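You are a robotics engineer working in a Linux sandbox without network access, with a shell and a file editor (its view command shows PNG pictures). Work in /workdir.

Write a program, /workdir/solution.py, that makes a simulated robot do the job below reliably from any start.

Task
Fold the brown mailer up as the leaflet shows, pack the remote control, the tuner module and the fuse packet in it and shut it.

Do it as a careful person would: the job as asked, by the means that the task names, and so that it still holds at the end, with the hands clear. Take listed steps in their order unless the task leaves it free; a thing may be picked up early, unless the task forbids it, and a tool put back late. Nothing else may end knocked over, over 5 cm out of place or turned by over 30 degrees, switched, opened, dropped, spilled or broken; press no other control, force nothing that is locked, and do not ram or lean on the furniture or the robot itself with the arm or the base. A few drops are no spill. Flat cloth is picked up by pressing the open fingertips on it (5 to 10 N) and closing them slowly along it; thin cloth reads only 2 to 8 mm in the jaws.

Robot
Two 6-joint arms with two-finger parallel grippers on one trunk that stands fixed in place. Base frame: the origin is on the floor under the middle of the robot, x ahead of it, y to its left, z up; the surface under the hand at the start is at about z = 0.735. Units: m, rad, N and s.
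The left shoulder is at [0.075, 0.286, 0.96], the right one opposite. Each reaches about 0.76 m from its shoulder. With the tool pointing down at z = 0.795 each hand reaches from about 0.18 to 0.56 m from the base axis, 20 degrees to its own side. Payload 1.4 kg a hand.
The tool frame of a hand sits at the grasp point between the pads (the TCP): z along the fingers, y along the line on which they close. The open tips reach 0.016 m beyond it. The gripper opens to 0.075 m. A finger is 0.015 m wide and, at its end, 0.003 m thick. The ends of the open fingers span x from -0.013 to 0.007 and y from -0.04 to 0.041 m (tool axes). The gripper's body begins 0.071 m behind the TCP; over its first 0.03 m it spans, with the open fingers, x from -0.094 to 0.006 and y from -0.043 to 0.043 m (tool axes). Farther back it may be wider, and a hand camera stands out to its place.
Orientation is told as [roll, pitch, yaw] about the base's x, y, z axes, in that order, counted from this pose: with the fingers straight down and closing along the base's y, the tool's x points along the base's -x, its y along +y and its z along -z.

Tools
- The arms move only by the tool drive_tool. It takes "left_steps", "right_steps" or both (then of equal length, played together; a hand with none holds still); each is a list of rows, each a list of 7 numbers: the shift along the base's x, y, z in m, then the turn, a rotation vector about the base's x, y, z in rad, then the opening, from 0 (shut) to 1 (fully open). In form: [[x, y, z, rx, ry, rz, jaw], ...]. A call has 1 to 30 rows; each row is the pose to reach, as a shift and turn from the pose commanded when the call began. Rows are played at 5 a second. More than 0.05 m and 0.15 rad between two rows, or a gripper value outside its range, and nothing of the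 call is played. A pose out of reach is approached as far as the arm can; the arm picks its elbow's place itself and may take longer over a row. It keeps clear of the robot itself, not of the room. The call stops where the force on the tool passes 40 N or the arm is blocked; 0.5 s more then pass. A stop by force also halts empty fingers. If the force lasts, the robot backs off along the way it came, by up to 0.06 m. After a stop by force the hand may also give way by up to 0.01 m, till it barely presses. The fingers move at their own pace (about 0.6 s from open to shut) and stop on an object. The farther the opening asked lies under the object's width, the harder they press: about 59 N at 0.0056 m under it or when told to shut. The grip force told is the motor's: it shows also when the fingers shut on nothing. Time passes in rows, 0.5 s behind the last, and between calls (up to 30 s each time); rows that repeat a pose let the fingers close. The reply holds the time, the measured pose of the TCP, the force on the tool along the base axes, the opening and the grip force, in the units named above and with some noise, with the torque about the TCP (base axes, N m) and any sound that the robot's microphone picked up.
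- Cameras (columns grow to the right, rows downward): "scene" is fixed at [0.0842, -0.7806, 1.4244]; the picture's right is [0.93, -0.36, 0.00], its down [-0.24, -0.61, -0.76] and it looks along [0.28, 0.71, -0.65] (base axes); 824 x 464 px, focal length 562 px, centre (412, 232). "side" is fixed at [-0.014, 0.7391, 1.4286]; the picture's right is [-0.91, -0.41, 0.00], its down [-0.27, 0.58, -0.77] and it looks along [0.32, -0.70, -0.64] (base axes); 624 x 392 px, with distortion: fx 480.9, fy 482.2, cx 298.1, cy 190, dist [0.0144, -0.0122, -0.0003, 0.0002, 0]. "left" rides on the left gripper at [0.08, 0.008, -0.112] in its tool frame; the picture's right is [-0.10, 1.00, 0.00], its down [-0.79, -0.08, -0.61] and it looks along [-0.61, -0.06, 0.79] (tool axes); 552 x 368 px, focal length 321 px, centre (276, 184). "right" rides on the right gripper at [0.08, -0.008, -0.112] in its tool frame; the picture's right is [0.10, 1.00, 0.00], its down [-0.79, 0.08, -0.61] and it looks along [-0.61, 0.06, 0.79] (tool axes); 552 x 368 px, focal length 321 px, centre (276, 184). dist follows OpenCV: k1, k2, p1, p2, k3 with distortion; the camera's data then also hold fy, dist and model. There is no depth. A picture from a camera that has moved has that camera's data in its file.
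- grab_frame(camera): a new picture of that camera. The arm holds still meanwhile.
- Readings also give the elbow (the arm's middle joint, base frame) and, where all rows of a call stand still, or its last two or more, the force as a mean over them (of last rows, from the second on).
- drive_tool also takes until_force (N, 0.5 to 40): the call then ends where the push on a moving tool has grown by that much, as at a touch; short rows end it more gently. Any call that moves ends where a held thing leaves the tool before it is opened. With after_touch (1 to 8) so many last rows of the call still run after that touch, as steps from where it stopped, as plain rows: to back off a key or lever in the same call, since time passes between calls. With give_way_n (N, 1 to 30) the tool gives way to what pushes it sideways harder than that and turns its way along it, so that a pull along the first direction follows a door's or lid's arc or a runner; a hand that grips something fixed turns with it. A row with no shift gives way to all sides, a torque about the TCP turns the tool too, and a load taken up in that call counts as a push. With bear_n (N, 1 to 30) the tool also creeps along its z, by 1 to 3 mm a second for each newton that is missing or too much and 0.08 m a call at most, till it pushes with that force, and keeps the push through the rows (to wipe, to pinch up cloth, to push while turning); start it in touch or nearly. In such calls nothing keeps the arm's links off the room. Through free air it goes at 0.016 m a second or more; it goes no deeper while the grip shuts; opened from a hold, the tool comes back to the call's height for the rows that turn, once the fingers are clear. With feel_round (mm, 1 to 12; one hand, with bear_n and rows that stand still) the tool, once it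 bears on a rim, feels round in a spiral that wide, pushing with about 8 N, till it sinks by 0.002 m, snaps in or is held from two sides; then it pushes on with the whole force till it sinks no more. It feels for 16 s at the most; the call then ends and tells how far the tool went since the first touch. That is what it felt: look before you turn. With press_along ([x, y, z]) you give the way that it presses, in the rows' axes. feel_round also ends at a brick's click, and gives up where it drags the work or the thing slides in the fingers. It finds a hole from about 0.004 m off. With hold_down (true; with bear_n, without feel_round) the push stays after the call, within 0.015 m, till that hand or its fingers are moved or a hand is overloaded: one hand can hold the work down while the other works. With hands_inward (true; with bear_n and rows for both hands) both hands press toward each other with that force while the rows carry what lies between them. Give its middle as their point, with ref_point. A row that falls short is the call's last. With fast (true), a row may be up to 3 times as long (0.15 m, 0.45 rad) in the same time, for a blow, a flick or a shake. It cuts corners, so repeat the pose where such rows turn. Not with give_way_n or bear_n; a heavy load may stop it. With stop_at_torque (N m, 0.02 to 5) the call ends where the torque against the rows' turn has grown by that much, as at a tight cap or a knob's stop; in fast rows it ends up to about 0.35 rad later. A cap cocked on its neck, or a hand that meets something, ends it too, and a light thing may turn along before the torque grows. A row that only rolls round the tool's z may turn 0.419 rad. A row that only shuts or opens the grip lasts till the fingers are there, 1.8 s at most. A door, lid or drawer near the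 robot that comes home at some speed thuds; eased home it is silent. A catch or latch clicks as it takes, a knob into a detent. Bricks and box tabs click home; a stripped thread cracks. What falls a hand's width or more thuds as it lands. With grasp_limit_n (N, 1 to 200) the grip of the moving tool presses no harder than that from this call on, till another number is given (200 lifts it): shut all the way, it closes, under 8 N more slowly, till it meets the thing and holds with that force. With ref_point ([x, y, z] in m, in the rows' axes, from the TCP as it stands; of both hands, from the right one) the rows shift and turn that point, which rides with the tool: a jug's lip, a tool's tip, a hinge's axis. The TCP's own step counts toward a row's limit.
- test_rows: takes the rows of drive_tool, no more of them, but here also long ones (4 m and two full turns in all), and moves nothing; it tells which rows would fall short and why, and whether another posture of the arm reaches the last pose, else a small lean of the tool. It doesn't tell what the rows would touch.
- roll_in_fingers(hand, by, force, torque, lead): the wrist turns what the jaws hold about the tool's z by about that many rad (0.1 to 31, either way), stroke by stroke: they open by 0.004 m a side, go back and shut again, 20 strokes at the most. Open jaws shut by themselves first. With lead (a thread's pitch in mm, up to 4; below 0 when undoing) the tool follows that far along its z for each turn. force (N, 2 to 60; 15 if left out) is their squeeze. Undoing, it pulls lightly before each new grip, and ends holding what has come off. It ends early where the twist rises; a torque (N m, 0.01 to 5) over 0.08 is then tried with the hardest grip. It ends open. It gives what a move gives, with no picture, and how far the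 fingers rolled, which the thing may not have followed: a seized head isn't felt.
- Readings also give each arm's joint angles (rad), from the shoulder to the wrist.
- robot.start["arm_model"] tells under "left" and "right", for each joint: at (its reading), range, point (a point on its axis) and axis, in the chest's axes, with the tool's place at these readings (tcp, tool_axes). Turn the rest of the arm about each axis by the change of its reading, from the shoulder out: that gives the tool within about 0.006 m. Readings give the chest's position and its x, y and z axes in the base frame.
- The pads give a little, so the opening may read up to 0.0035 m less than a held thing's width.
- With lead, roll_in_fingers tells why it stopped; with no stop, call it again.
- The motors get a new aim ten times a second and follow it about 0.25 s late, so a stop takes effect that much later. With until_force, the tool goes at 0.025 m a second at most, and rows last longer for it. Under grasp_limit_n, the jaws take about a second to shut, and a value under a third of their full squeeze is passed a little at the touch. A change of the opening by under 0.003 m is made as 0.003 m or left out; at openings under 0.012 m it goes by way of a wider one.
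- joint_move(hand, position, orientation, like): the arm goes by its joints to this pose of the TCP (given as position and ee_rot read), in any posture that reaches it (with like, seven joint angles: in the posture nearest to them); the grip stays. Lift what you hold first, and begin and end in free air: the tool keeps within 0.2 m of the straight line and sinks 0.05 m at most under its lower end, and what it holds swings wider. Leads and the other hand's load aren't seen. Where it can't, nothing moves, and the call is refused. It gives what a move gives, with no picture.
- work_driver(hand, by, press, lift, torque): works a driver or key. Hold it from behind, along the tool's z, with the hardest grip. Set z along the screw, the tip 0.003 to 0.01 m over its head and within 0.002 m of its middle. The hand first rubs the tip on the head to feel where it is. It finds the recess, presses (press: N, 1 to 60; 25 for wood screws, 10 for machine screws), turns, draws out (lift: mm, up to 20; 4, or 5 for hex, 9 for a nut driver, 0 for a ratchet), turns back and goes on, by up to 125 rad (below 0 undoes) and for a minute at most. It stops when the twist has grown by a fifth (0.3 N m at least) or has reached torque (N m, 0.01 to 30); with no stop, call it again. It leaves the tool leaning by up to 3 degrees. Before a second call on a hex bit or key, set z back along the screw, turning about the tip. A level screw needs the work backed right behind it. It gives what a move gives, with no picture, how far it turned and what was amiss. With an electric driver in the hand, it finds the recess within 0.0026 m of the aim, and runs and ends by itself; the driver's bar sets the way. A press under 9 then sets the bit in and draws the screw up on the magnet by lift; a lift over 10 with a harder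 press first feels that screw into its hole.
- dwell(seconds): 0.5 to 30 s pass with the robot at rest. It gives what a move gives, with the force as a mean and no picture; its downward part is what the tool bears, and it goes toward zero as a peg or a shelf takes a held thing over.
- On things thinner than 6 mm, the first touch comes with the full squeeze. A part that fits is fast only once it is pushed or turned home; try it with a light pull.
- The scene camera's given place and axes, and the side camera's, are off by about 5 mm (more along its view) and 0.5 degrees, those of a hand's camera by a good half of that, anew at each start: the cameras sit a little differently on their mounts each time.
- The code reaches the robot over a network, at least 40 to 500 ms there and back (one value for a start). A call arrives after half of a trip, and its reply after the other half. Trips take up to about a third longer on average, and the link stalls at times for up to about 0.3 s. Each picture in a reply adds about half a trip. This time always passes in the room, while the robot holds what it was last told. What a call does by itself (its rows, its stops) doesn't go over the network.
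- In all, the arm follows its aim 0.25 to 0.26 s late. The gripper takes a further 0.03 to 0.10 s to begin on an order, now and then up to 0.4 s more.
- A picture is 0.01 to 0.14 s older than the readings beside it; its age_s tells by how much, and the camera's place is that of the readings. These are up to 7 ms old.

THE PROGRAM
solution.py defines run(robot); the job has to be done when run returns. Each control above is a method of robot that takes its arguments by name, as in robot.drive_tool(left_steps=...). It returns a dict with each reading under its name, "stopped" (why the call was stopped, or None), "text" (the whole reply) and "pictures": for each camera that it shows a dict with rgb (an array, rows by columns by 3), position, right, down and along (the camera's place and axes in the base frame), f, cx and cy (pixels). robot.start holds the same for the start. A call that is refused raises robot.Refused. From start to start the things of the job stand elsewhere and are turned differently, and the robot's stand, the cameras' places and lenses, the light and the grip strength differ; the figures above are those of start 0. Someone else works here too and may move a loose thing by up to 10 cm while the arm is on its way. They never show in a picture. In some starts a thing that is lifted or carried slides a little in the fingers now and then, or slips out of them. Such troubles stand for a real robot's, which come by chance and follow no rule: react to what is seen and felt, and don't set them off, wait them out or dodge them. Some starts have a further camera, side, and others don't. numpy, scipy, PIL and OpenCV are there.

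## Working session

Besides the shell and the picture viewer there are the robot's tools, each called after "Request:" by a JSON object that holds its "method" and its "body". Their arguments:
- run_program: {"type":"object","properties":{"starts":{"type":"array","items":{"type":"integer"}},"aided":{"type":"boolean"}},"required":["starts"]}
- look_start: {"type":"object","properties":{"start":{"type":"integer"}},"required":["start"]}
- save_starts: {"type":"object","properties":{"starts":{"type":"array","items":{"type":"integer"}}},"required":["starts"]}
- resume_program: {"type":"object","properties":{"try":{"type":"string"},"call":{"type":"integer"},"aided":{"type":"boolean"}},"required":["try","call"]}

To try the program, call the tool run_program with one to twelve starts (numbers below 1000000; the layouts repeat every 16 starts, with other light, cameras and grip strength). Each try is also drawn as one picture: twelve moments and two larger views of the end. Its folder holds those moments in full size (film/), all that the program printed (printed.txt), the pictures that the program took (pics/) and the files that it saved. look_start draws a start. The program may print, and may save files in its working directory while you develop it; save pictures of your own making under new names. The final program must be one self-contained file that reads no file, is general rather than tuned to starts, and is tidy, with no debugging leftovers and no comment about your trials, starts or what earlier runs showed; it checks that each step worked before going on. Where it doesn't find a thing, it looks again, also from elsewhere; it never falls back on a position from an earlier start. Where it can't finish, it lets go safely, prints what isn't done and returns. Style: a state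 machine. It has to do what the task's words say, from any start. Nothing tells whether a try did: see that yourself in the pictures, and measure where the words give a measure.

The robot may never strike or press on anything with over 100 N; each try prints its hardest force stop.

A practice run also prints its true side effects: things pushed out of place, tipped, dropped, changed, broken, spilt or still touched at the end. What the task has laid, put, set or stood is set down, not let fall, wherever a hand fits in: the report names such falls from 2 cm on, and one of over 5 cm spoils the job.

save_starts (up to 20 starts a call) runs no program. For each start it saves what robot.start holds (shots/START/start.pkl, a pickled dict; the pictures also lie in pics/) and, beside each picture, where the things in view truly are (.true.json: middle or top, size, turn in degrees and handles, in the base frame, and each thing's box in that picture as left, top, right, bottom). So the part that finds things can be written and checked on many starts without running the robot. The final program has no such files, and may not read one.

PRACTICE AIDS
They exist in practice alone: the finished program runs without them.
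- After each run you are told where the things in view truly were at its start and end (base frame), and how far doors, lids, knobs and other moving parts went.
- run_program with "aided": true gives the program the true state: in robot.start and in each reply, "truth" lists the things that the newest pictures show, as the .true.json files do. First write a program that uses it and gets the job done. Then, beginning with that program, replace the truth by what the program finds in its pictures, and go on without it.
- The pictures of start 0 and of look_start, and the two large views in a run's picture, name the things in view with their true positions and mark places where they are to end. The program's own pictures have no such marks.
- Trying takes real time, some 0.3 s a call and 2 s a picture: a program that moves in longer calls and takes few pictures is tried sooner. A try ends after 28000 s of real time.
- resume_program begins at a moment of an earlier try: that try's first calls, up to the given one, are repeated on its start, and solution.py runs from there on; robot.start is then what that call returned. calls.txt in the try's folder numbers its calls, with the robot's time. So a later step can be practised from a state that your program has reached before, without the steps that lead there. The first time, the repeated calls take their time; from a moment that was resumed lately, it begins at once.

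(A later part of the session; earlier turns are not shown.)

```bash
cd /workdir/dev && cat kin.py model.py arm.py
```

```text
import numpy as np
import cv2
from scipy.spatial.transform import Rotation as Rot

HANDS = ("left", "right")
SIDE = {"left": 1.0, "right": -1.0}
DOWN = np.diag([-1.0, 1.0, -1.0])
WRIST_TO_TCP = np.array([0.044, 0.0, 0.1663])
Q_LOW = np.array([-2.58, -1.535, -1.15, -3.106, -1.535, -2.059])
Q_HIGH = np.array([2.58, 2.059, 1.483, -0.035, 1.535, 2.059])


def rx(a):
    c, s = np.cos(a), np.sin(a)
    return np.array([[1, 0, 0], [0, c, -s], [0, s, c]])


def ry(a):
    c, s = np.cos(a), np.sin(a)
    return np.array([[c, 0, s], [0, 1, 0], [-s, 0, c]])


def rz(a):
    c, s = np.cos(a), np.sin(a)
    return np.array([[c, -s, 0], [s, c, 0], [0, 0, 1]])


def rexp(v):
    return cv2.Rodrigues(np.asarray(v, float))[0]


def rlog(R):
    v = np.array([R[2, 1] - R[1, 2], R[0, 2] - R[2, 0], R[1, 0] - R[0, 1]]) / 2
    sine = np.linalg.norm(v)
    return v * np.arctan2(sine, (np.trace(R) - 1) / 2) / sine if sine > 1e-12 else v


def unit(v):
    v = np.asarray(v, float)
    return v / np.linalg.norm(v)


def joints_from_reading(hand, a):
    s = SIDE[hand]
    return np.array([-s * a[0], a[1], a[3] - np.pi / 2, a[4] - np.pi / 2, s * (a[5] - np.pi / 2), s * a[6]])


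def chain(hand, q):
    """Points and axes of the six joints, and the tool's position and axes."""
    R1 = rz(q[0])
    p1 = np.array([0.06, 0.3 * SIDE[hand], 0.96])
    p2 = p1 + 0.02 * R1[:, 0]
    p3 = p2 + R1 @ ry(q[1]) @ [0, 0, 0.264]
    p4 = p3 + R1 @ ry(q[1] + q[2]) @ [0.245, 0, 0.06]
    R4 = R1 @ ry(q[1] + q[2] + q[3])
    p5 = p4 - 0.074 * R4[:, 2]
    R5 = R4 @ rx(q[4])
    R = R5 @ rz(q[5]) @ DOWN
    axes = np.array([R1[:, 2], R1[:, 1], R1[:, 1], R1[:, 1], R4[:, 0], R5[:, 2]])
    return np.array([p1, p2, p3, p4, p5, p5]), axes, p5 + R @ WRIST_TO_TCP, R


def fk(hand, q):
    return chain(hand, q)[2:]


def ik(hand, p, R):
    """Joint angles for a TCP pose, or None where the arm is too short for it."""
    w = p - R @ WRIST_TO_TCP - [0.06, 0.3 * SIDE[hand], 0.96]
    q1 = np.arctan2(w[1], w[0])
    M = rz(-q1) @ R @ DOWN
    q5 = -np.arcsin(np.clip(M[1, 2], -1, 1))
    pitch = np.arctan2(M[0, 2], M[2, 2])
    q6 = np.arctan2(M[1, 0], M[1, 1])
    r = np.hypot(w[0], w[1]) - 0.02 + 0.074 * np.sin(pitch)
    z = w[2] + 0.074 * np.cos(pitch)
    upper, fore, d = 0.264, np.hypot(0.245, 0.06), np.hypot(r, z)
    if not 0.1 < d < upper + fore - 0.002:
        return None
    bend = np.arccos((d * d - upper ** 2 - fore ** 2) / (2 * upper * fore))
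    q2 = np.arctan2(r, z) - np.arctan2(fore * np.sin(bend), upper + fore * np.cos(bend))
    q3 = bend - np.arctan2(0.245, 0.06)
    return np.array([q1, q2, q3, pitch - q2 - q3, q5, q6])


def gravity_torque(points, axes, R):
    """Torque of the arm's own weight about each joint."""
    links = ((1.47, (points[1] + points[2]) / 2), (0.98, (points[2] + points[3]) / 2),
             (0.47, 0.3 * points[3] + 0.7 * points[4]), (0.9, points[4] + 0.06 * R[:, 2]))
    torque = np.zeros(6)
    for j in range(1, 5):
        lever = sum(m * (c - points[j]) for m, c in links[j - 1:])
        torque[j] = 9.81 * (lever[0] * axes[j, 1] - lever[1] * axes[j, 0])
    return torque


def tool(z, x):
    """Tool axes with the fingers along z and the camera's side toward x."""
    z = unit(z)
    x = unit(np.asarray(x, float) - z * np.dot(x, z))
    return np.array([x, np.cross(z, x), z]).T


# ---------------------------------------------------------------- the mailer's panels
def cut_blank():
    """Each panel of the flat blank: its parent, a point and the axis of its crease, and its outline."""
    def whole(half):
        return half + [(x, -y) for x, y in half[::-1]]

    panels = {
        "base": (None, (0, 0), (0, 1), whole([(-56.5, 98), (56.5, 98)])),
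        "front": ("base", (-56.5, 0), (0, 1), whole([(-116, 4), (-121, 9.5), (-127, 11), (-127, 95), (-56.5, 95)])),
        "back": ("base", (56.5, 0), (0, -1), whole([(56.5, 95), (127, 95)])),
        "lid": ("back", (127, 0), (0, -1), whole([(127, 87), (237, 87)])),
        "flap": ("lid", (237, 0), (0, -1), whole([(237, 83), (283, 83), (295, 78), (301, 65)]))}
    for hand, s in SIDE.items():
        ear = [(59, 95), (59, 143), (62, 146), (109, 146), (124, 121), (124, 95)]
        for name, parent, outline in (
                ("front ear", "front", [(-x, y) for x, y in ear[::-1]]),
                ("back ear", "back", ear),
                ("wing", "lid", [(129, 87), (131.5, 102), (138, 115), (155, 135), (176, 149), (207, 149), (230, 87)]),
                ("outer", "base", [(-57, 98), (-57, 169), (57, 169), (57, 98)]),
                ("top", hand + " outer", [(-52.7, 169), (-52.7, 176), (52.7, 176), (52.7, 169)]),
                ("inner", hand + " top", [(-52.7, 176), (-50, 245), (50, 245), (52.7, 176)])):
            panels[f"{hand} {name}"] = (parent, (0, s * outline[0][1]), (s, 0), [(x, s * y) for x, y in outline][::int(s)])
    return {name: (parent, np.array([*point, 1.5]) / 1000, np.array([*axis, 0.0]),
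                   np.array([(x, y, 1.5) for x, y in outline]) / 1000)
            for name, (parent, point, axis, outline) in panels.items()}


PANELS = cut_blank()


def folded(angles):
    """Turn and shift of each panel for these angles of the creases (degrees)."""
    frames = {None: (np.eye(3), np.zeros(3))}
    for name, (parent, point, axis, _) in PANELS.items():
        R, t = frames[parent]
        turn = rexp(axis * np.radians(angles.get(name, 0.0)))
        frames[name] = (R @ turn, t + R @ (point - turn @ point))
    return frames


def on(panel, point, angles):
    """Where a point of the flat blank gets to with its panel."""
    R, t = folded(angles)[panel]
    return R @ point + t


# ---------------------------------------------------------------- the arms
STIFFNESS = np.array([80.0, 80.0, 80.0, 10.0, 10.0, 10.0])
PLAY = np.array([0.007, 0.009, 0.009, 0.023, 0.018, 0.018])
PLAY_PER_LOAD = np.array([0, 0.0021, 0.0021, 0, 0, 0])
BACKLASH = 0.0022
TIP = np.array([0.0, 0.0, 0.015])
ERROR_SPREAD = np.array([0.008, 0.012, 0.012, 0.06, 0.04, 0.04, 0.03, 0.03, 0.012] + [0.004] * 3 + [0.005] * 3)


class Trouble(Exception):
    """A step cannot go on as planned."""


class Way:
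    """A waypoint of the fingertips in the mailer's frame; place, axes and opening carry over where left out."""

    def __init__(self, p=None, R=None, gap=None, force=(0, 0, 0), torque=(0, 0, 0), speed=0.12, swing=False, rows=1):
        self.p, self.R, self.gap, self.load = p, R, gap, np.array([force, torque], float)
        self.speed, self.swing, self.rows = speed, swing, rows

    def mirrored(self):
        m = np.array([1, -1, 1])
        return Way(None if self.p is None else self.p * m, None if self.R is None else self.R * np.outer(m, m),
                   self.gap, self.load[0] * m, -self.load[1] * m, self.speed, self.swing, self.rows)


class Arm:
    """One arm: the errors of its readings, and the commands that bring the fingertips where they are wanted."""

    def __init__(self, hand, start):
        self.hand, self.side = hand, SIDE[hand]
        self.errors, self.sights, self.mount_seen = np.zeros(15), [], None
        self.read(start)
        self.restart(self.q)
        self.gap = self.gap_read
        p, R = fk(hand, self.q)
        view = View(start["pictures"][hand])
        self.mount_p, self.mount_R = R.T @ (view.C - p), R.T @ view.R

    def read(self, reply):
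        self.q = joints_from_reading(self.hand, reply[self.hand + "_joint angles"])
        self.gap_read = reply[self.hand + "_finger_gap"]
        self.force_read = np.array(reply[self.hand + "_contact_force"])

    def restart(self, q):
        self.command, self.aim, self.heading, self.load = q, q, np.zeros(6), np.zeros((2, 3))

    def tcp(self, q, errors=None):
        errors = self.errors if errors is None else errors
        p, R = fk(self.hand, q + errors[:6])
        return p + errors[6:9], R

    def tip(self, q=None):
        p, R = self.tcp(self.q - BACKLASH * self.heading if q is None else q)
        return p + R @ TIP, R

    def solve(self, p, R, margin=0.03):
        q = ik(self.hand, p - R @ TIP - self.errors[6:9], R)
        if q is None:
            return None
        q = q - self.errors[:6]
        return q if np.all(q > Q_LOW + margin) and np.all(q < Q_HIGH - margin) else None

    def camera(self, q, errors):
        p, R = self.tcp(q, errors)
        return p + R @ (self.mount_p + errors[9:12]), R @ rexp(errors[12:]) @ self.mount_R

    def learn(self, view, info):
        """Refits the errors of the readings with one more measured place of the hand's camera."""
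        spread = np.linalg.inv(info) + np.diag(np.repeat([0.0012, 0.004], 3) ** 2)
        self.sights.append((view.q, view.C, view.R, np.linalg.cholesky(np.linalg.inv(spread)).T))
        self.refit()

    def refit(self):
        def misses(errors):
            out = [errors / ERROR_SPREAD]
            if self.mount_seen is not None:
                out.append((self.mount_p + errors[9:12] - self.mount_seen) / 0.0007)
            for q, C, R, weight in self.sights:
                C_model, R_model = self.camera(q, errors)
                out.append(weight @ np.append(C_model - C, rlog(R_model @ R.T)))
            return np.concatenate(out)

        self.errors = least_squares(misses, self.errors, x_scale=ERROR_SPREAD, loss="soft_l1", f_scale=2.5,
                                    max_nfev=8).x

    def lead(self, q, load):
        """The command that brings the soft, rubbing joints to q while the fingertips exert a force and a torque."""
        self.heading = np.clip(self.heading + (q - self.aim) / 0.002, -1, 1)
        self.aim, self.load = q, load
        points, axes, p, R = chain(self.hand, q + self.errors[:6])
        push = ((np.cross(p + R @ TIP - points, load[0]) + load[1]) * axes).sum(1)
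        play = PLAY + BACKLASH + PLAY_PER_LOAD * np.abs(push - gravity_torque(points, axes, R))
        command = np.clip(q + play * self.heading + push / STIFFNESS, Q_LOW + 0.012, Q_HIGH - 0.012)
        return command


class Rig:
    """Both arms and the cameras, worked in the frame of the mailer."""

    def __init__(self, robot):
        self.robot = robot
        self.arms = {hand: Arm(hand, robot.start) for hand in HANDS}
        self.pose = np.array([0.38, 0.0, 0.0])
        self.fixed = {}
        self.heard = ""

    def take(self, reply):
        for arm in self.arms.values():
            arm.read(reply)
        self.heard += reply["text"]
        return reply

    def resync(self, hand, lift=0.0):
        """Gives the arm a known command again, at the place where it stands."""
        arm = self.arms[hand]
        p, R = fk(hand, np.clip(arm.q, Q_LOW + 0.06, Q_HIGH - 0.06))
        p = p + [0, 0, lift]
        self.take(self.robot.joint_move(hand=hand, position=p.tolist(),
                                        orientation=Rot.from_matrix(R @ DOWN).as_euler("xyz").tolist()))
        arm.restart(ik(hand, p, R))

    def at(self, hand, aimed=False):
        """Place and axes of a hand's fingertips in the mailer's frame, as read or as last aimed."""
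        arm, (origin, B) = self.arms[hand], place(self.pose)
        p, R = arm.tip(arm.aim if aimed else None)
        return B.T @ (p - origin), B.T @ R

    def reaches(self, hand, *ways):
        origin, B = place(self.pose)
        ways = [way if hand == "left" else way.mirrored() for way in ways]
        return all(self.arms[hand].solve(B @ way.p + origin, B @ way.R, 0.06) is not None for way in ways)

    def stretch(self, arm, way, state):
        """The straight piece from state to a waypoint: its rows needed, its sampler and its end."""
        origin, B = place(self.pose)
        q0, load0, gap0 = state
        p0, R0 = arm.tip(q0)
        p1 = p0 if way.p is None else B @ way.p + origin
        R1 = R0 if way.R is None else B @ way.R
        load1, gap1, turn = way.load @ B.T, gap0 if way.gap is None else way.gap, rlog(R1 @ R0.T)

        def joints(u):
            q = arm.solve(p0 + u * (p1 - p0), rexp(u * turn) @ R0, -0.1)
            if q is None:
                raise Trouble(f"the {arm.hand} hand does not reach")
            return q

        q1 = joints(1)

        def sampler(u):
            return q0 + u * (q1 - q0) if way.swing else joints(u), load0 + u * (load1 - load0), gap0 + u * (gap1 - gap0)

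        rows = max(way.rows, 5 * np.linalg.norm(p1 - p0) / way.speed, np.linalg.norm(turn) / 0.135)
        return int(np.ceil(rows)), sampler, (q1, load1, gap1)

    def go(self, hands, *ways, **options):
        """Takes one hand or both through waypoints that are written for the left hand."""
        hands = [hands] if hands in HANDS else hands
        self.move({hand: [way if hand == "left" else way.mirrored() for way in ways] for hand in hands}, **options)

    def move(self, ways, **options):
        """Takes the hands through their waypoints, which they pass together."""
        arms = [self.arms[hand] for hand in ways]
        states = {arm: (arm.aim, arm.load, arm.gap) for arm in arms}
        samples = []
        for k in range(max(map(len, ways.values()))):
            pieces = [self.stretch(arm, ways[arm.hand][k], states[arm]) if k < len(ways[arm.hand])
                      else (1, lambda u, state=states[arm]: state, states[arm]) for arm in arms]
            n = max(piece[0] for piece in pieces)
            samples += [[piece[1]((i + 1) / n) for piece in pieces] for i in range(n)]
            states = {arm: piece[2] for arm, piece in zip(arms, pieces)}
        rows, last = [], [arm.command for arm in arms]
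        for sample in samples:
            commands = [arm.lead(q, force) for arm, (q, force, _) in zip(arms, sample)]
            n = 1 + int(max(row_size(arm.hand, a, b) for arm, a, b in zip(arms, last, commands)))
            rows += [[(a + (b - a) * (i + 1) / n, s[2]) for a, b, s in zip(last, commands, sample)] for i in range(n)]
            last = commands
        rows.append(rows[-1])
        for first in range(0, len(rows), 30):
            steps = {}
            for j, arm in enumerate(arms):
                p0, R0 = fk(arm.hand, arm.command)
                steps[arm.hand + "_steps"] = []
                for row in rows[first:first + 30]:
                    arm.command, arm.gap = row[j]
                    p, R = fk(arm.hand, arm.command)
                    steps[arm.hand + "_steps"].append([*(p - p0).tolist(), *rlog(R @ R0.T).tolist(),
                                                       float(np.clip(arm.gap / 0.075, 0, 1))])
            reply = self.take(self.robot.drive_tool(**steps, **options))
            if reply["stopped"] or "out of reach" in reply["text"]:
                for arm in self.arms.values() if reply["stopped"] else arms:
                    arm.restart(arm.q)
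                raise Trouble("a move was cut short")

    def look(self, camera):
        view = View(self.robot.grab_frame(camera=camera)["pictures"][camera])
        if camera in self.arms:
            arm = self.arms[camera]
            R = view.R @ arm.mount_R.T
            q = ik(camera, view.C - R @ arm.mount_p, R)
            arm.q = arm.q if q is None else q
            view.q = arm.q - BACKLASH * arm.heading
            view.C, view.R = arm.camera(view.q, arm.errors)
            view.hide_gripper(*arm.tcp(view.q), arm.gap_read, 24 if arm.mount_seen is None else 8)
        elif camera in self.fixed:
            view.C, view.R = self.fixed[camera]
        return view

    def calibrate(self):
        views = [View(p) for name, p in self.robot.start["pictures"].items() if name not in HANDS]
        self.pose, score = search_blank(views[:1], (0.4, 0), 0.25, np.radians(np.arange(-24, 25, 3)))
        for hand in HANDS:
            self.resync(hand)
        seen = {hand: [] for hand in HANDS}
        back = np.array([0.36 - self.pose[0], -self.pose[1], 0]) * 0.6
        for p, z, x in (((0.0, 0.14, 0.17), (0.1, -0.15, -1), (-1, 0.7, 0)),
                        ((-0.02, 0.10, 0.11), (0.0, -0.8, -1), (-1, 0, 0)),
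                        ((0.08, 0.11, 0.11), (0.5, -0.5, -1), (-0.4, 1, 0)),
                        ((0.03, 0.15, 0.12), (-0.05, -0.2, -1), (0.3, 1, 0))):
            ways = {}
            for hand in HANDS:
                m = np.array([1, SIDE[hand], 1])
                ways[hand] = [Way(p * m + back, tool(z * m, x * m), 0.075, speed=0.22, swing=True)]
            self.move(ways)
            for hand, arm in self.arms.items():
                view = self.look(hand)
                seen[hand].append(view)
                if len(arm.sights) < 2:
                    found, _ = search_blank([view], self.pose[:2], 0.08, self.pose[2] + np.radians(np.arange(-9, 10, 3)))
                    (o1, B1), (o0, B0) = place(found), place(self.pose)
                    view.C, view.R = B0 @ B1.T @ (view.C - o1) + o0, B0 @ B1.T @ view.R
                info = fit_camera(view, self.pose, (24, 16, 10, 6, 4, 3, 2, 2))
                if info is not None:
                    arm.learn(view, info)
        for hand, arm in self.arms.items():
            arm.mount_seen = find_tips(seen[hand], arm.mount_p, arm.mount_R)
            arm.refit()


def row_size(hand, a, b):
    """The step between two commands, as a share of the longest row allowed."""
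    (p0, R0), (p1, R1) = fk(hand, a), fk(hand, b)
    return max(np.linalg.norm(p1 - p0) / 0.048, np.linalg.norm(rlog(R1 @ R0.T)) / 0.146)
```

```bash
cd /workdir/dev && cat ops.py exp8.py real.py dbg.py build.sh
```

```text
# ---------------------------------------------------------------- the job
X, Y, Z = np.eye(3)
OTHER = {"left": "right", "right": "left"}
WORK_X = 0.41


def across(out=0.0, pitch=0.0):
    """Left tool axes, closing along y, camera toward the robot; the hand leans outward and toward the robot."""
    return rx(-np.radians(out)) @ ry(-np.radians(pitch)) @ DOWN


def along(out=0.0, pitch=0.0):
    """Left tool axes, closing along x, camera outward; the hand leans outward and toward the robot."""
    return ry(-np.radians(pitch)) @ rx(-np.radians(out)) @ rz(-np.pi / 2) @ DOWN


def at(x, y, z):
    return np.array([x, y, z]) / 1000


def sole(R):
    """How far the lowest corner of the shut fingertips lies under their middle."""
    return -min((R @ at(x, y, 1))[2] for x in (-6, 7) for y in (-3, 3)) * Z


class Job:
    def __init__(self, rig):
        self.rig, self.go = rig, rig.go
        self.angles = dict.fromkeys(PANELS, 0.0)

    def park(self, hands, rise=60):
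        hands = [hands] if hands in HANDS else hands
        ways = {}
        for hand in hands:
            p, R = self.rig.at(hand, True)
            rest = Way(at(-30, 200, 130), rz(-0.7) @ across(15, 15), speed=0.25, swing=True)
            ways[hand] = [Way(p - R[:, 2] * rise / 1000, speed=0.15), rest if hand == "left" else rest.mirrored()]
        self.rig.move(ways)

    def hold(self, hand, x, y):
        R = along(33)
        p = at(x, y, 3) + sole(R)
        self.go(hand, Way(p + 0.07 * Z, R, 0.07, speed=0.25, swing=True), Way(p + 0.012 * Z), Way(p, speed=0.05),
                Way(force=-22 * Z, rows=2))

    def pry(self, hands, hinge, inward, length, R, top=50, push=3.5):
        """Lifts a flat panel by pushing on its edge, so that it keeps a slope that a finger gets under."""
        def edge(angle):
            return hinge + length * (Z * np.sin(angle) - inward * np.cos(angle)) - 0.002 * inward + sole(R)

        start = edge(0) - 0.012 * inward
        self.go(hands, Way(start + 0.04 * Z, R, 0, speed=0.25, swing=True), Way(start + 0.01 * Z),
                Way(start, force=-1.5 * Z, speed=0.05), Way(edge(0), force=-1.5 * Z + 1.5 * inward, speed=0.04),
                Way(force=push * inward - Z),
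                *[Way(edge(a), force=push * (inward * np.cos(a) - Z * np.sin(a)) + 0.7 * Z, speed=0.05)
                  for a in np.radians(np.linspace(0, top, 6))],
                Way(edge(np.radians(top)) - 0.012 * inward), Way(edge(0.45) - 0.018 * inward))

    def front_wall(self):
        holder = "left" if self.rig.pose[1] > 0 else "right"
        hand = OTHER[holder]
        self.hold(holder, 66, 62)
        self.pry(hand, at(-56.5, 28, 0), X, 0.0705, along(0, -15))
        self.see()
        self.overfold_front(hand, 168)
        self.see()

    def overfold_front(self, hand, peak):
        start = self.angles["front"]
        edge = [on("front", at(-127, 40, 0), {"front": a}) - at(5, 0, 16) for a in np.linspace(start, 75, 4)]
        edge[0][2] = max(edge[0][2], 0.008)
        face = [Way(on("front", at(-112, 45, -3), {"front": a}), along(28, 8)) for a in np.linspace(100, peak, 4)]
        self.go(hand, Way(edge[0] - 0.012 * X, along(8, -6)), Way(edge[0], speed=0.06),
                *[Way(p, along(12 + 4 * i), force=1.5 * X, speed=0.08) for i, p in enumerate(edge[1:])], *face,
                Way(force=-3 * Z, rows=5), *face[-2::-1], Way(at(-80, 50, 62)), Way(at(-85, 110, 90)))

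    def front_ear(self, hand):
        R = along(28)

        def pin(x, y, gap):
            return Way(at(x - gap / 2, y, 28), R, gap / 1000, speed=0.08)

        self.go(hand, Way(at(-90, 135, 60), R, 0, speed=0.25, swing=True), pin(-78, 133, 0), pin(-50, 132, 0),
                pin(-30, 121, 0), pin(-21, 106, 64), pin(-21, 84, 64), pin(-28, 68, 52), pin(-40, 60, 32),
                pin(-52, 60, 8), Way(rows=5), pin(-36, 62, 44), pin(-22, 82, 60), pin(-22, 112, 60))
        self.see()

    def back_ears(self, hands):
        pitch = next(p for p in range(0, 41, 5)
                     if all(self.rig.reaches(hand, Way(at(105, 110, 0), across(-15, p))) for hand in hands))
        self.pry(hands, at(86, 95, 0), -Y, 0.051, across(-15, pitch), 55, 3)
        self.see()

        def face(angle, off=3):
            return Way(on("left back ear", at(86, 134, -off), {"left back ear": angle}), speed=0.09)

        R = across(38, pitch)
        self.go(hands, Way(at(86, 158, 4) + sole(R), R), Way(at(86, 139, 4) + sole(R), speed=0.06),
                *[face(a) for a in np.linspace(30, 172, 7)], Way(force=-3 * Z, rows=5),
                *[face(a, 6) for a in (150, 120, 90, 65)])
        self.see()

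    def ear_grip(self, wall, slant, back=0.0, out=10, **more):
        """Waypoint of a hand on a back ear, with the fingers at a slant to the back wall's normal."""
        R = ry(-np.radians(wall)) @ across(out, -slant)
        p = on("left back ear", at(94, 117, 1.5), {"back": wall, "left back ear": 90 - out})
        return Way(p - back * R[:, 2], R, **more)

    def raise_back(self, keeper):
        rig, grip = self.rig, self.ear_grip
        slant = next(s for s in range(5, -41, -5)
                     if all(rig.reaches(hand, Way(grip(0, s).p + 0.02 * X, grip(0, s).R)) for hand in HANDS))
        wall = 50 + min(slant, 0) / 2
        self.go(HANDS, Way(at(86, 125, 70)), grip(0, slant, 0.045, gap=0.045), grip(0, slant, speed=0.08), Way(gap=0, rows=4),
                *[grip(a, slant, force=-Z) for a in np.linspace(0, wall, 6)[1:]])
        self.see()
        rig.pose = np.array([WORK_X, rig.pose[1], 0.0])
        self.go(HANDS, grip(wall, slant, speed=0.08))
        self.go(keeper, Way(gap=0.03, rows=2), grip(wall, 38), Way(gap=0, rows=4))
        self.go(OTHER[keeper], Way(gap=0.03, rows=2))
        self.park(OTHER[keeper])
        self.go(keeper, *[grip(a, 38, out=o, force=-Z) for a, o in zip(np.linspace(wall, 89, 5)[1:], (8, 6, 4, 2))],
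                Way(force=-7 * Z, rows=2))
        self.see()

    def roll_side(self, hand):
        self.pry(hand, at(-6, 173, 0), -Y, 0.071, across(-15, 26), 55, 3)
        self.see()

        def corner(outer, bend, pitch, low=None, gap=0.0):
            angles = {"left outer": outer, "left top": bend / 2, "left inner": bend / 2}
            upper = on("left inner", at(-8, 226, -3), angles)
            if low is None:
                R = across(50, pitch)
                return Way(upper + R[:, 1] * gap / 2, R, gap, speed=0.08)
            span = on("left outer", at(-8, 98 + low, 0), angles) - upper
            return Way(upper + span / 2, across(np.degrees(np.arctan2(-span[2], span[1])), pitch), np.linalg.norm(span),
                       speed=0.05)

        self.go(hand, Way(at(-8, 256, 9), across(50)), Way(at(-8, 228, 9), speed=0.06),
                corner(12, 28, 0), corner(24, 38, 5, gap=0.02), corner(36, 52, 12, gap=0.05), corner(47, 70, 20, gap=0.062),
                corner(57, 90, 26, 60), corner(74, 90, 28, 58), corner(89, 92, 28, 56), corner(89, 115, 28, 48),
                corner(89, 138, 28, 37), corner(89, 158, 28, 28), Way(at(-8, 94.5, 24), across(0, 28), 0.012, rows=2),
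                Way(gap=0, rows=4))
        self.see()
        self.go(hand, Way(force=-6 * Z))
import traceback
def finger(p,R,off,gap=None,force=(0,0,0),torque=0,**k):
    d=R[:,1]*off
    return Way(p-d,R,gap,force,np.cross(d,force)+torque,**k)
def arcw(a,depth,push,R,y=60,M=.25,**k):
    t=np.radians(a);u=Z*np.sin(t)-X*np.cos(t);n=Z*np.cos(t)+X*np.sin(t)
    p=at(-56.5,y,0)+(.0705*u-depth*Z-.003*X if a<=90 else (.0705-depth)*u-.004*n)+sole(R)
    return Way(p,R,force=-push*u+n*M/(.0705 if a<=90 else .0705-depth),**k)
def staged(j,W):
    g=j.rig;r=g.robot
    for i in range(5):
        a0=j.angles['front'];depth=min(.0705*np.sin(np.radians(max(a0,0))),.022)
        R=along(12,-8 if a0<2.5 else 0);push=12 if a0<2.5 else 7 if a0<15 else 2;top=35 if a0<2.5 else 62 if a0<15 else 88
        e=arcw(a0,depth,0,R).p;dn=-3*Z*(a0<15)
        j.go(W,Way(e+at(-9,0,25),R,0,speed=.25,swing=True),Way(e+at(-8,0,0),force=dn,speed=.06),Way(e,force=dn+2*X,speed=.04),Way(force=push*X+dn/2,rows=2),
             *[arcw(a,depth,push,R,M=.22*min(1,(a-a0)/(15+a0)),speed=.06) for a in np.linspace(a0,top,6)])
        note(g,'top')
        if a0>=15:return True
        j.go(W,Way(arcw(top,depth,0,R).p-.02*X),Way(e+at(-12,0,30)));j.see()
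def over(j,W,y=60):
    g=j.rig;R=along(25,5)
    for A in((105,120),(135,),(150,),(168,)): j.go(W,*[arcw(a,.02,1,R,y,speed=.08) for a in A]);note(g,'over%d'%A[-1])
    j.go(W,Way(force=-10*Z,rows=3));g.take(g.robot.dwell(seconds=4));j.see()
    j.go(W,*[arcw(a,.02,0,R,y,M=0) for a in(150,130,100)],Way(at(-80,y,62)),Way(at(-85,110,90)));j.see()
def span(j,W,out,sq):
    g=j.rig;y=60;H=at(-52,y,3)
    top=next(a for a in range(-44,0,2) if g.reaches(W,finger(H,along(out,a-4),.036)))
    for i in range(3):
        R=along(out,4);s=sole(R);a0=j.angles['front'];e=at(-56.5-70.5*np.cos(np.radians(a0)),y,0)+s
        j.go(W,finger(e+at(-6,0,50),R,-.0375,.075,speed=.25,swing=True),finger(e+at(-6,0,10),R,-.0375),finger(e-.006*X,R,-.0375,force=-2*Z,speed=.05),finger(e+.002*X,R,-.0375,force=X-2*Z,speed=.04))
        H=e+at(74,0,3)
        j.go(W,finger(H,along(out,3),.036,force=-26*Z,torque=-.1*Y,rows=3));note(g,'pressed')
        j.go(W,finger(H,along(out,3),.036,0,force=-26*Z,torque=-.1*Y,rows=3),grasp_limit_n=sq);note(g,'gap %.1f'%(g.arms[W].gap_read*1e3))
        for A in((-4,-12),(top/2-6,top)):
            j.go(W,*[finger(H,along(out,a),.036,force=-26*Z,torque=.25*Y) for a in A]);note(g,'roll %d gap %.1f'%(A[-1],g.arms[W].gap_read*1e3))
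        j.go(W,finger(H,along(out,top),.036,.075,force=-20*Z,rows=5),finger(H-.004*X,along(out,top),.036),finger(H+at(-14,0,12),along(out,top),.036),finger(H+at(-14,0,45),along(out,0),.036));j.see()
        if j.angles['front']>15:break
def fric(j):
    g=j.rig;r=g.robot
    def drag(h,p,d,N,R,tag):
        try:
            j.go(h,Way(p+.05*Z,R,0,speed=.25,swing=True),Way(p+.01*Z),Way(p,speed=.05),Way(force=-N*Z,rows=2))
            for u in(.5,1): j.go(h,Way(p+d*.04*u,force=N*(d*.6-Z),speed=.03));note(g,tag)
            j.go(h,Way(force=-2*Z),Way(p+d*.04+.04*Z))
        except Trouble as e:r.say(e);j.park(h)
    j.see()
    drag('left',at(0,60,3),Y,12,across(10),'free card')
    drag('left',at(95,190,0),Y,12,across(10),'board')
    j.see();j.hold('right',0,40);drag('left',at(0,115,3),Y,10,across(10),'held card');drag('left',at(0,230,3),-Y,10,across(10),'held card in')
def body(r,g,j,v):
    j.park(HANDS,0)
    H,W=('right','left') if v%2 else HANDS
    j.cams=(W,)
    if v==4:return fric(j)
    j.see()
    if v>1: span(j,W,(0,15)[v-2],(10,14)[v-2]);j.park(W)
    j.hold(H,58,50)
    if staged(j,W):over(j,W)
def run(robot):
    r,g,j,key=begin(robot)
    try: body(r,g,j,[(367,-20),(361,-5),(360,5),(361,-2),(367,-70)].index(key))
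    except Trouble as e: r.say('trouble',e,[f.name for f in traceback.extract_tb(e.__traceback__)][1:-2])


import inspect
class J(Job):
    cams=('scene','left','right')
    def see(s,*a,**k):
        r=s.rig.robot;g=s.rig
        V={c:g.look(c) for c in s.cams}
        g.pose=r.pose()+s.offset;s.angles.update({k:t['now'] for k,t in r.T.items() if 'now' in t});tag=inspect.stack()[1].function;note(g,tag)
        r.dump('see',dict(tag=tag,pose=g.pose,angles=dict(s.angles),cams={c:(v.C,v.R) for c,v in V.items()},arms={h:(a.q,a.heading,a.errors,a.gap_read) for h,a in g.arms.items()}))
def begin(robot):
    r=Spy(robot);g=Rig(r);j=J(g);g.calibrate();j.offset=g.pose-r.pose();r.say('offset',mm(j.offset))
    return r,g,j,tuple((r.pose()[:2]*1e3).round().astype(int))


import pickle,time
SHORT={'front wall':'front','back wall':'back','lid':'lid','tuck flap':'flap'}
for h in HANDS: SHORT.update({h+' front ear':h+' front ear',h+' back ear':h+' back ear',h+' lid wing':h+' wing',h+' outer wall':h+' outer',h+' wall top':h+' top',h+' inner wall':h+' inner'})
class Spy:
    """Development wrapper: logs every call with the truth."""
    def __init__(s,robot,f=None):
        s._r=robot;s.start=robot.start;s.Refused=robot.Refused;s.f=f or open('log.txt','w');s.p=None if f else open('log.pkl','wb');s.T={};s.t=0;s._see(robot.start);s.shown={}
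        s._d('start',{},robot.start)
    def _d(s,*x):
        if s.p: pickle.dump(x,s.p);s.p.flush()
    def _see(s,r):
        s.fresh={SHORT.get(t['name'].replace('brown mailer ',''),t['name']):t for t in r.get('truth',[])};s.T.update(s.fresh);s.t=r.get('t',s.t)
    def __getattr__(s,n):
        def f(**k):
            r=getattr(s._r,n)(**k);s._see(r);s._d(n,k,r)
            if n not in('grab_frame','test_rows'):
                ex=[l for l in r['text'].split('\n') if not l.startswith(('t:','left_','right_','chest','stop')) and 'allow a turn' not in l]
                if ex or r['stopped']: s.say('!',r['stopped'] or '',*ex)
            return r
        return f
    def say(s,*a): print('%.0f'%s.t,*a,file=s.f,flush=True)
    def dump(s,tag,x): s._d('note',tag,x)
    def angles(s):
        o=[]
        for k,t in s.T.items():
            if 'now' in t and abs(t['now']-s.shown.get(k,0))>2.5: s.shown[k]=t['now'];o.append((''.join(w[0] for w in k.split()) if ' ' in k else k)+'=%.0f'%t['now'])
        return ' '.join(o)
    def pose(s): b=s.T['brown mailer'];return np.array([*b['centre'][:2],np.radians((b['yaw']+180)%180-90)])
def mm(v): return '('+','.join('%.0f'%(x*1e3) for x in v)+')'
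def note(g,tag):
    r=g.robot;p=r.pose();b=r.T['brown mailer']
    r.say(tag,*[h[0]+mm(g.at(h)[0]-g.at(h,True)[0])+'F'+mm(g.arms[h].force_read/1e3) for h in HANDS],mm([*p[:2],b['centre'][2]-.747]),'%.0f'%np.degrees(p[2]),r.angles())
cd /workdir/dev; cat kin.py model.py vis.py arm.py ops.py dbg.py real.py $1 > ../solution.py
```

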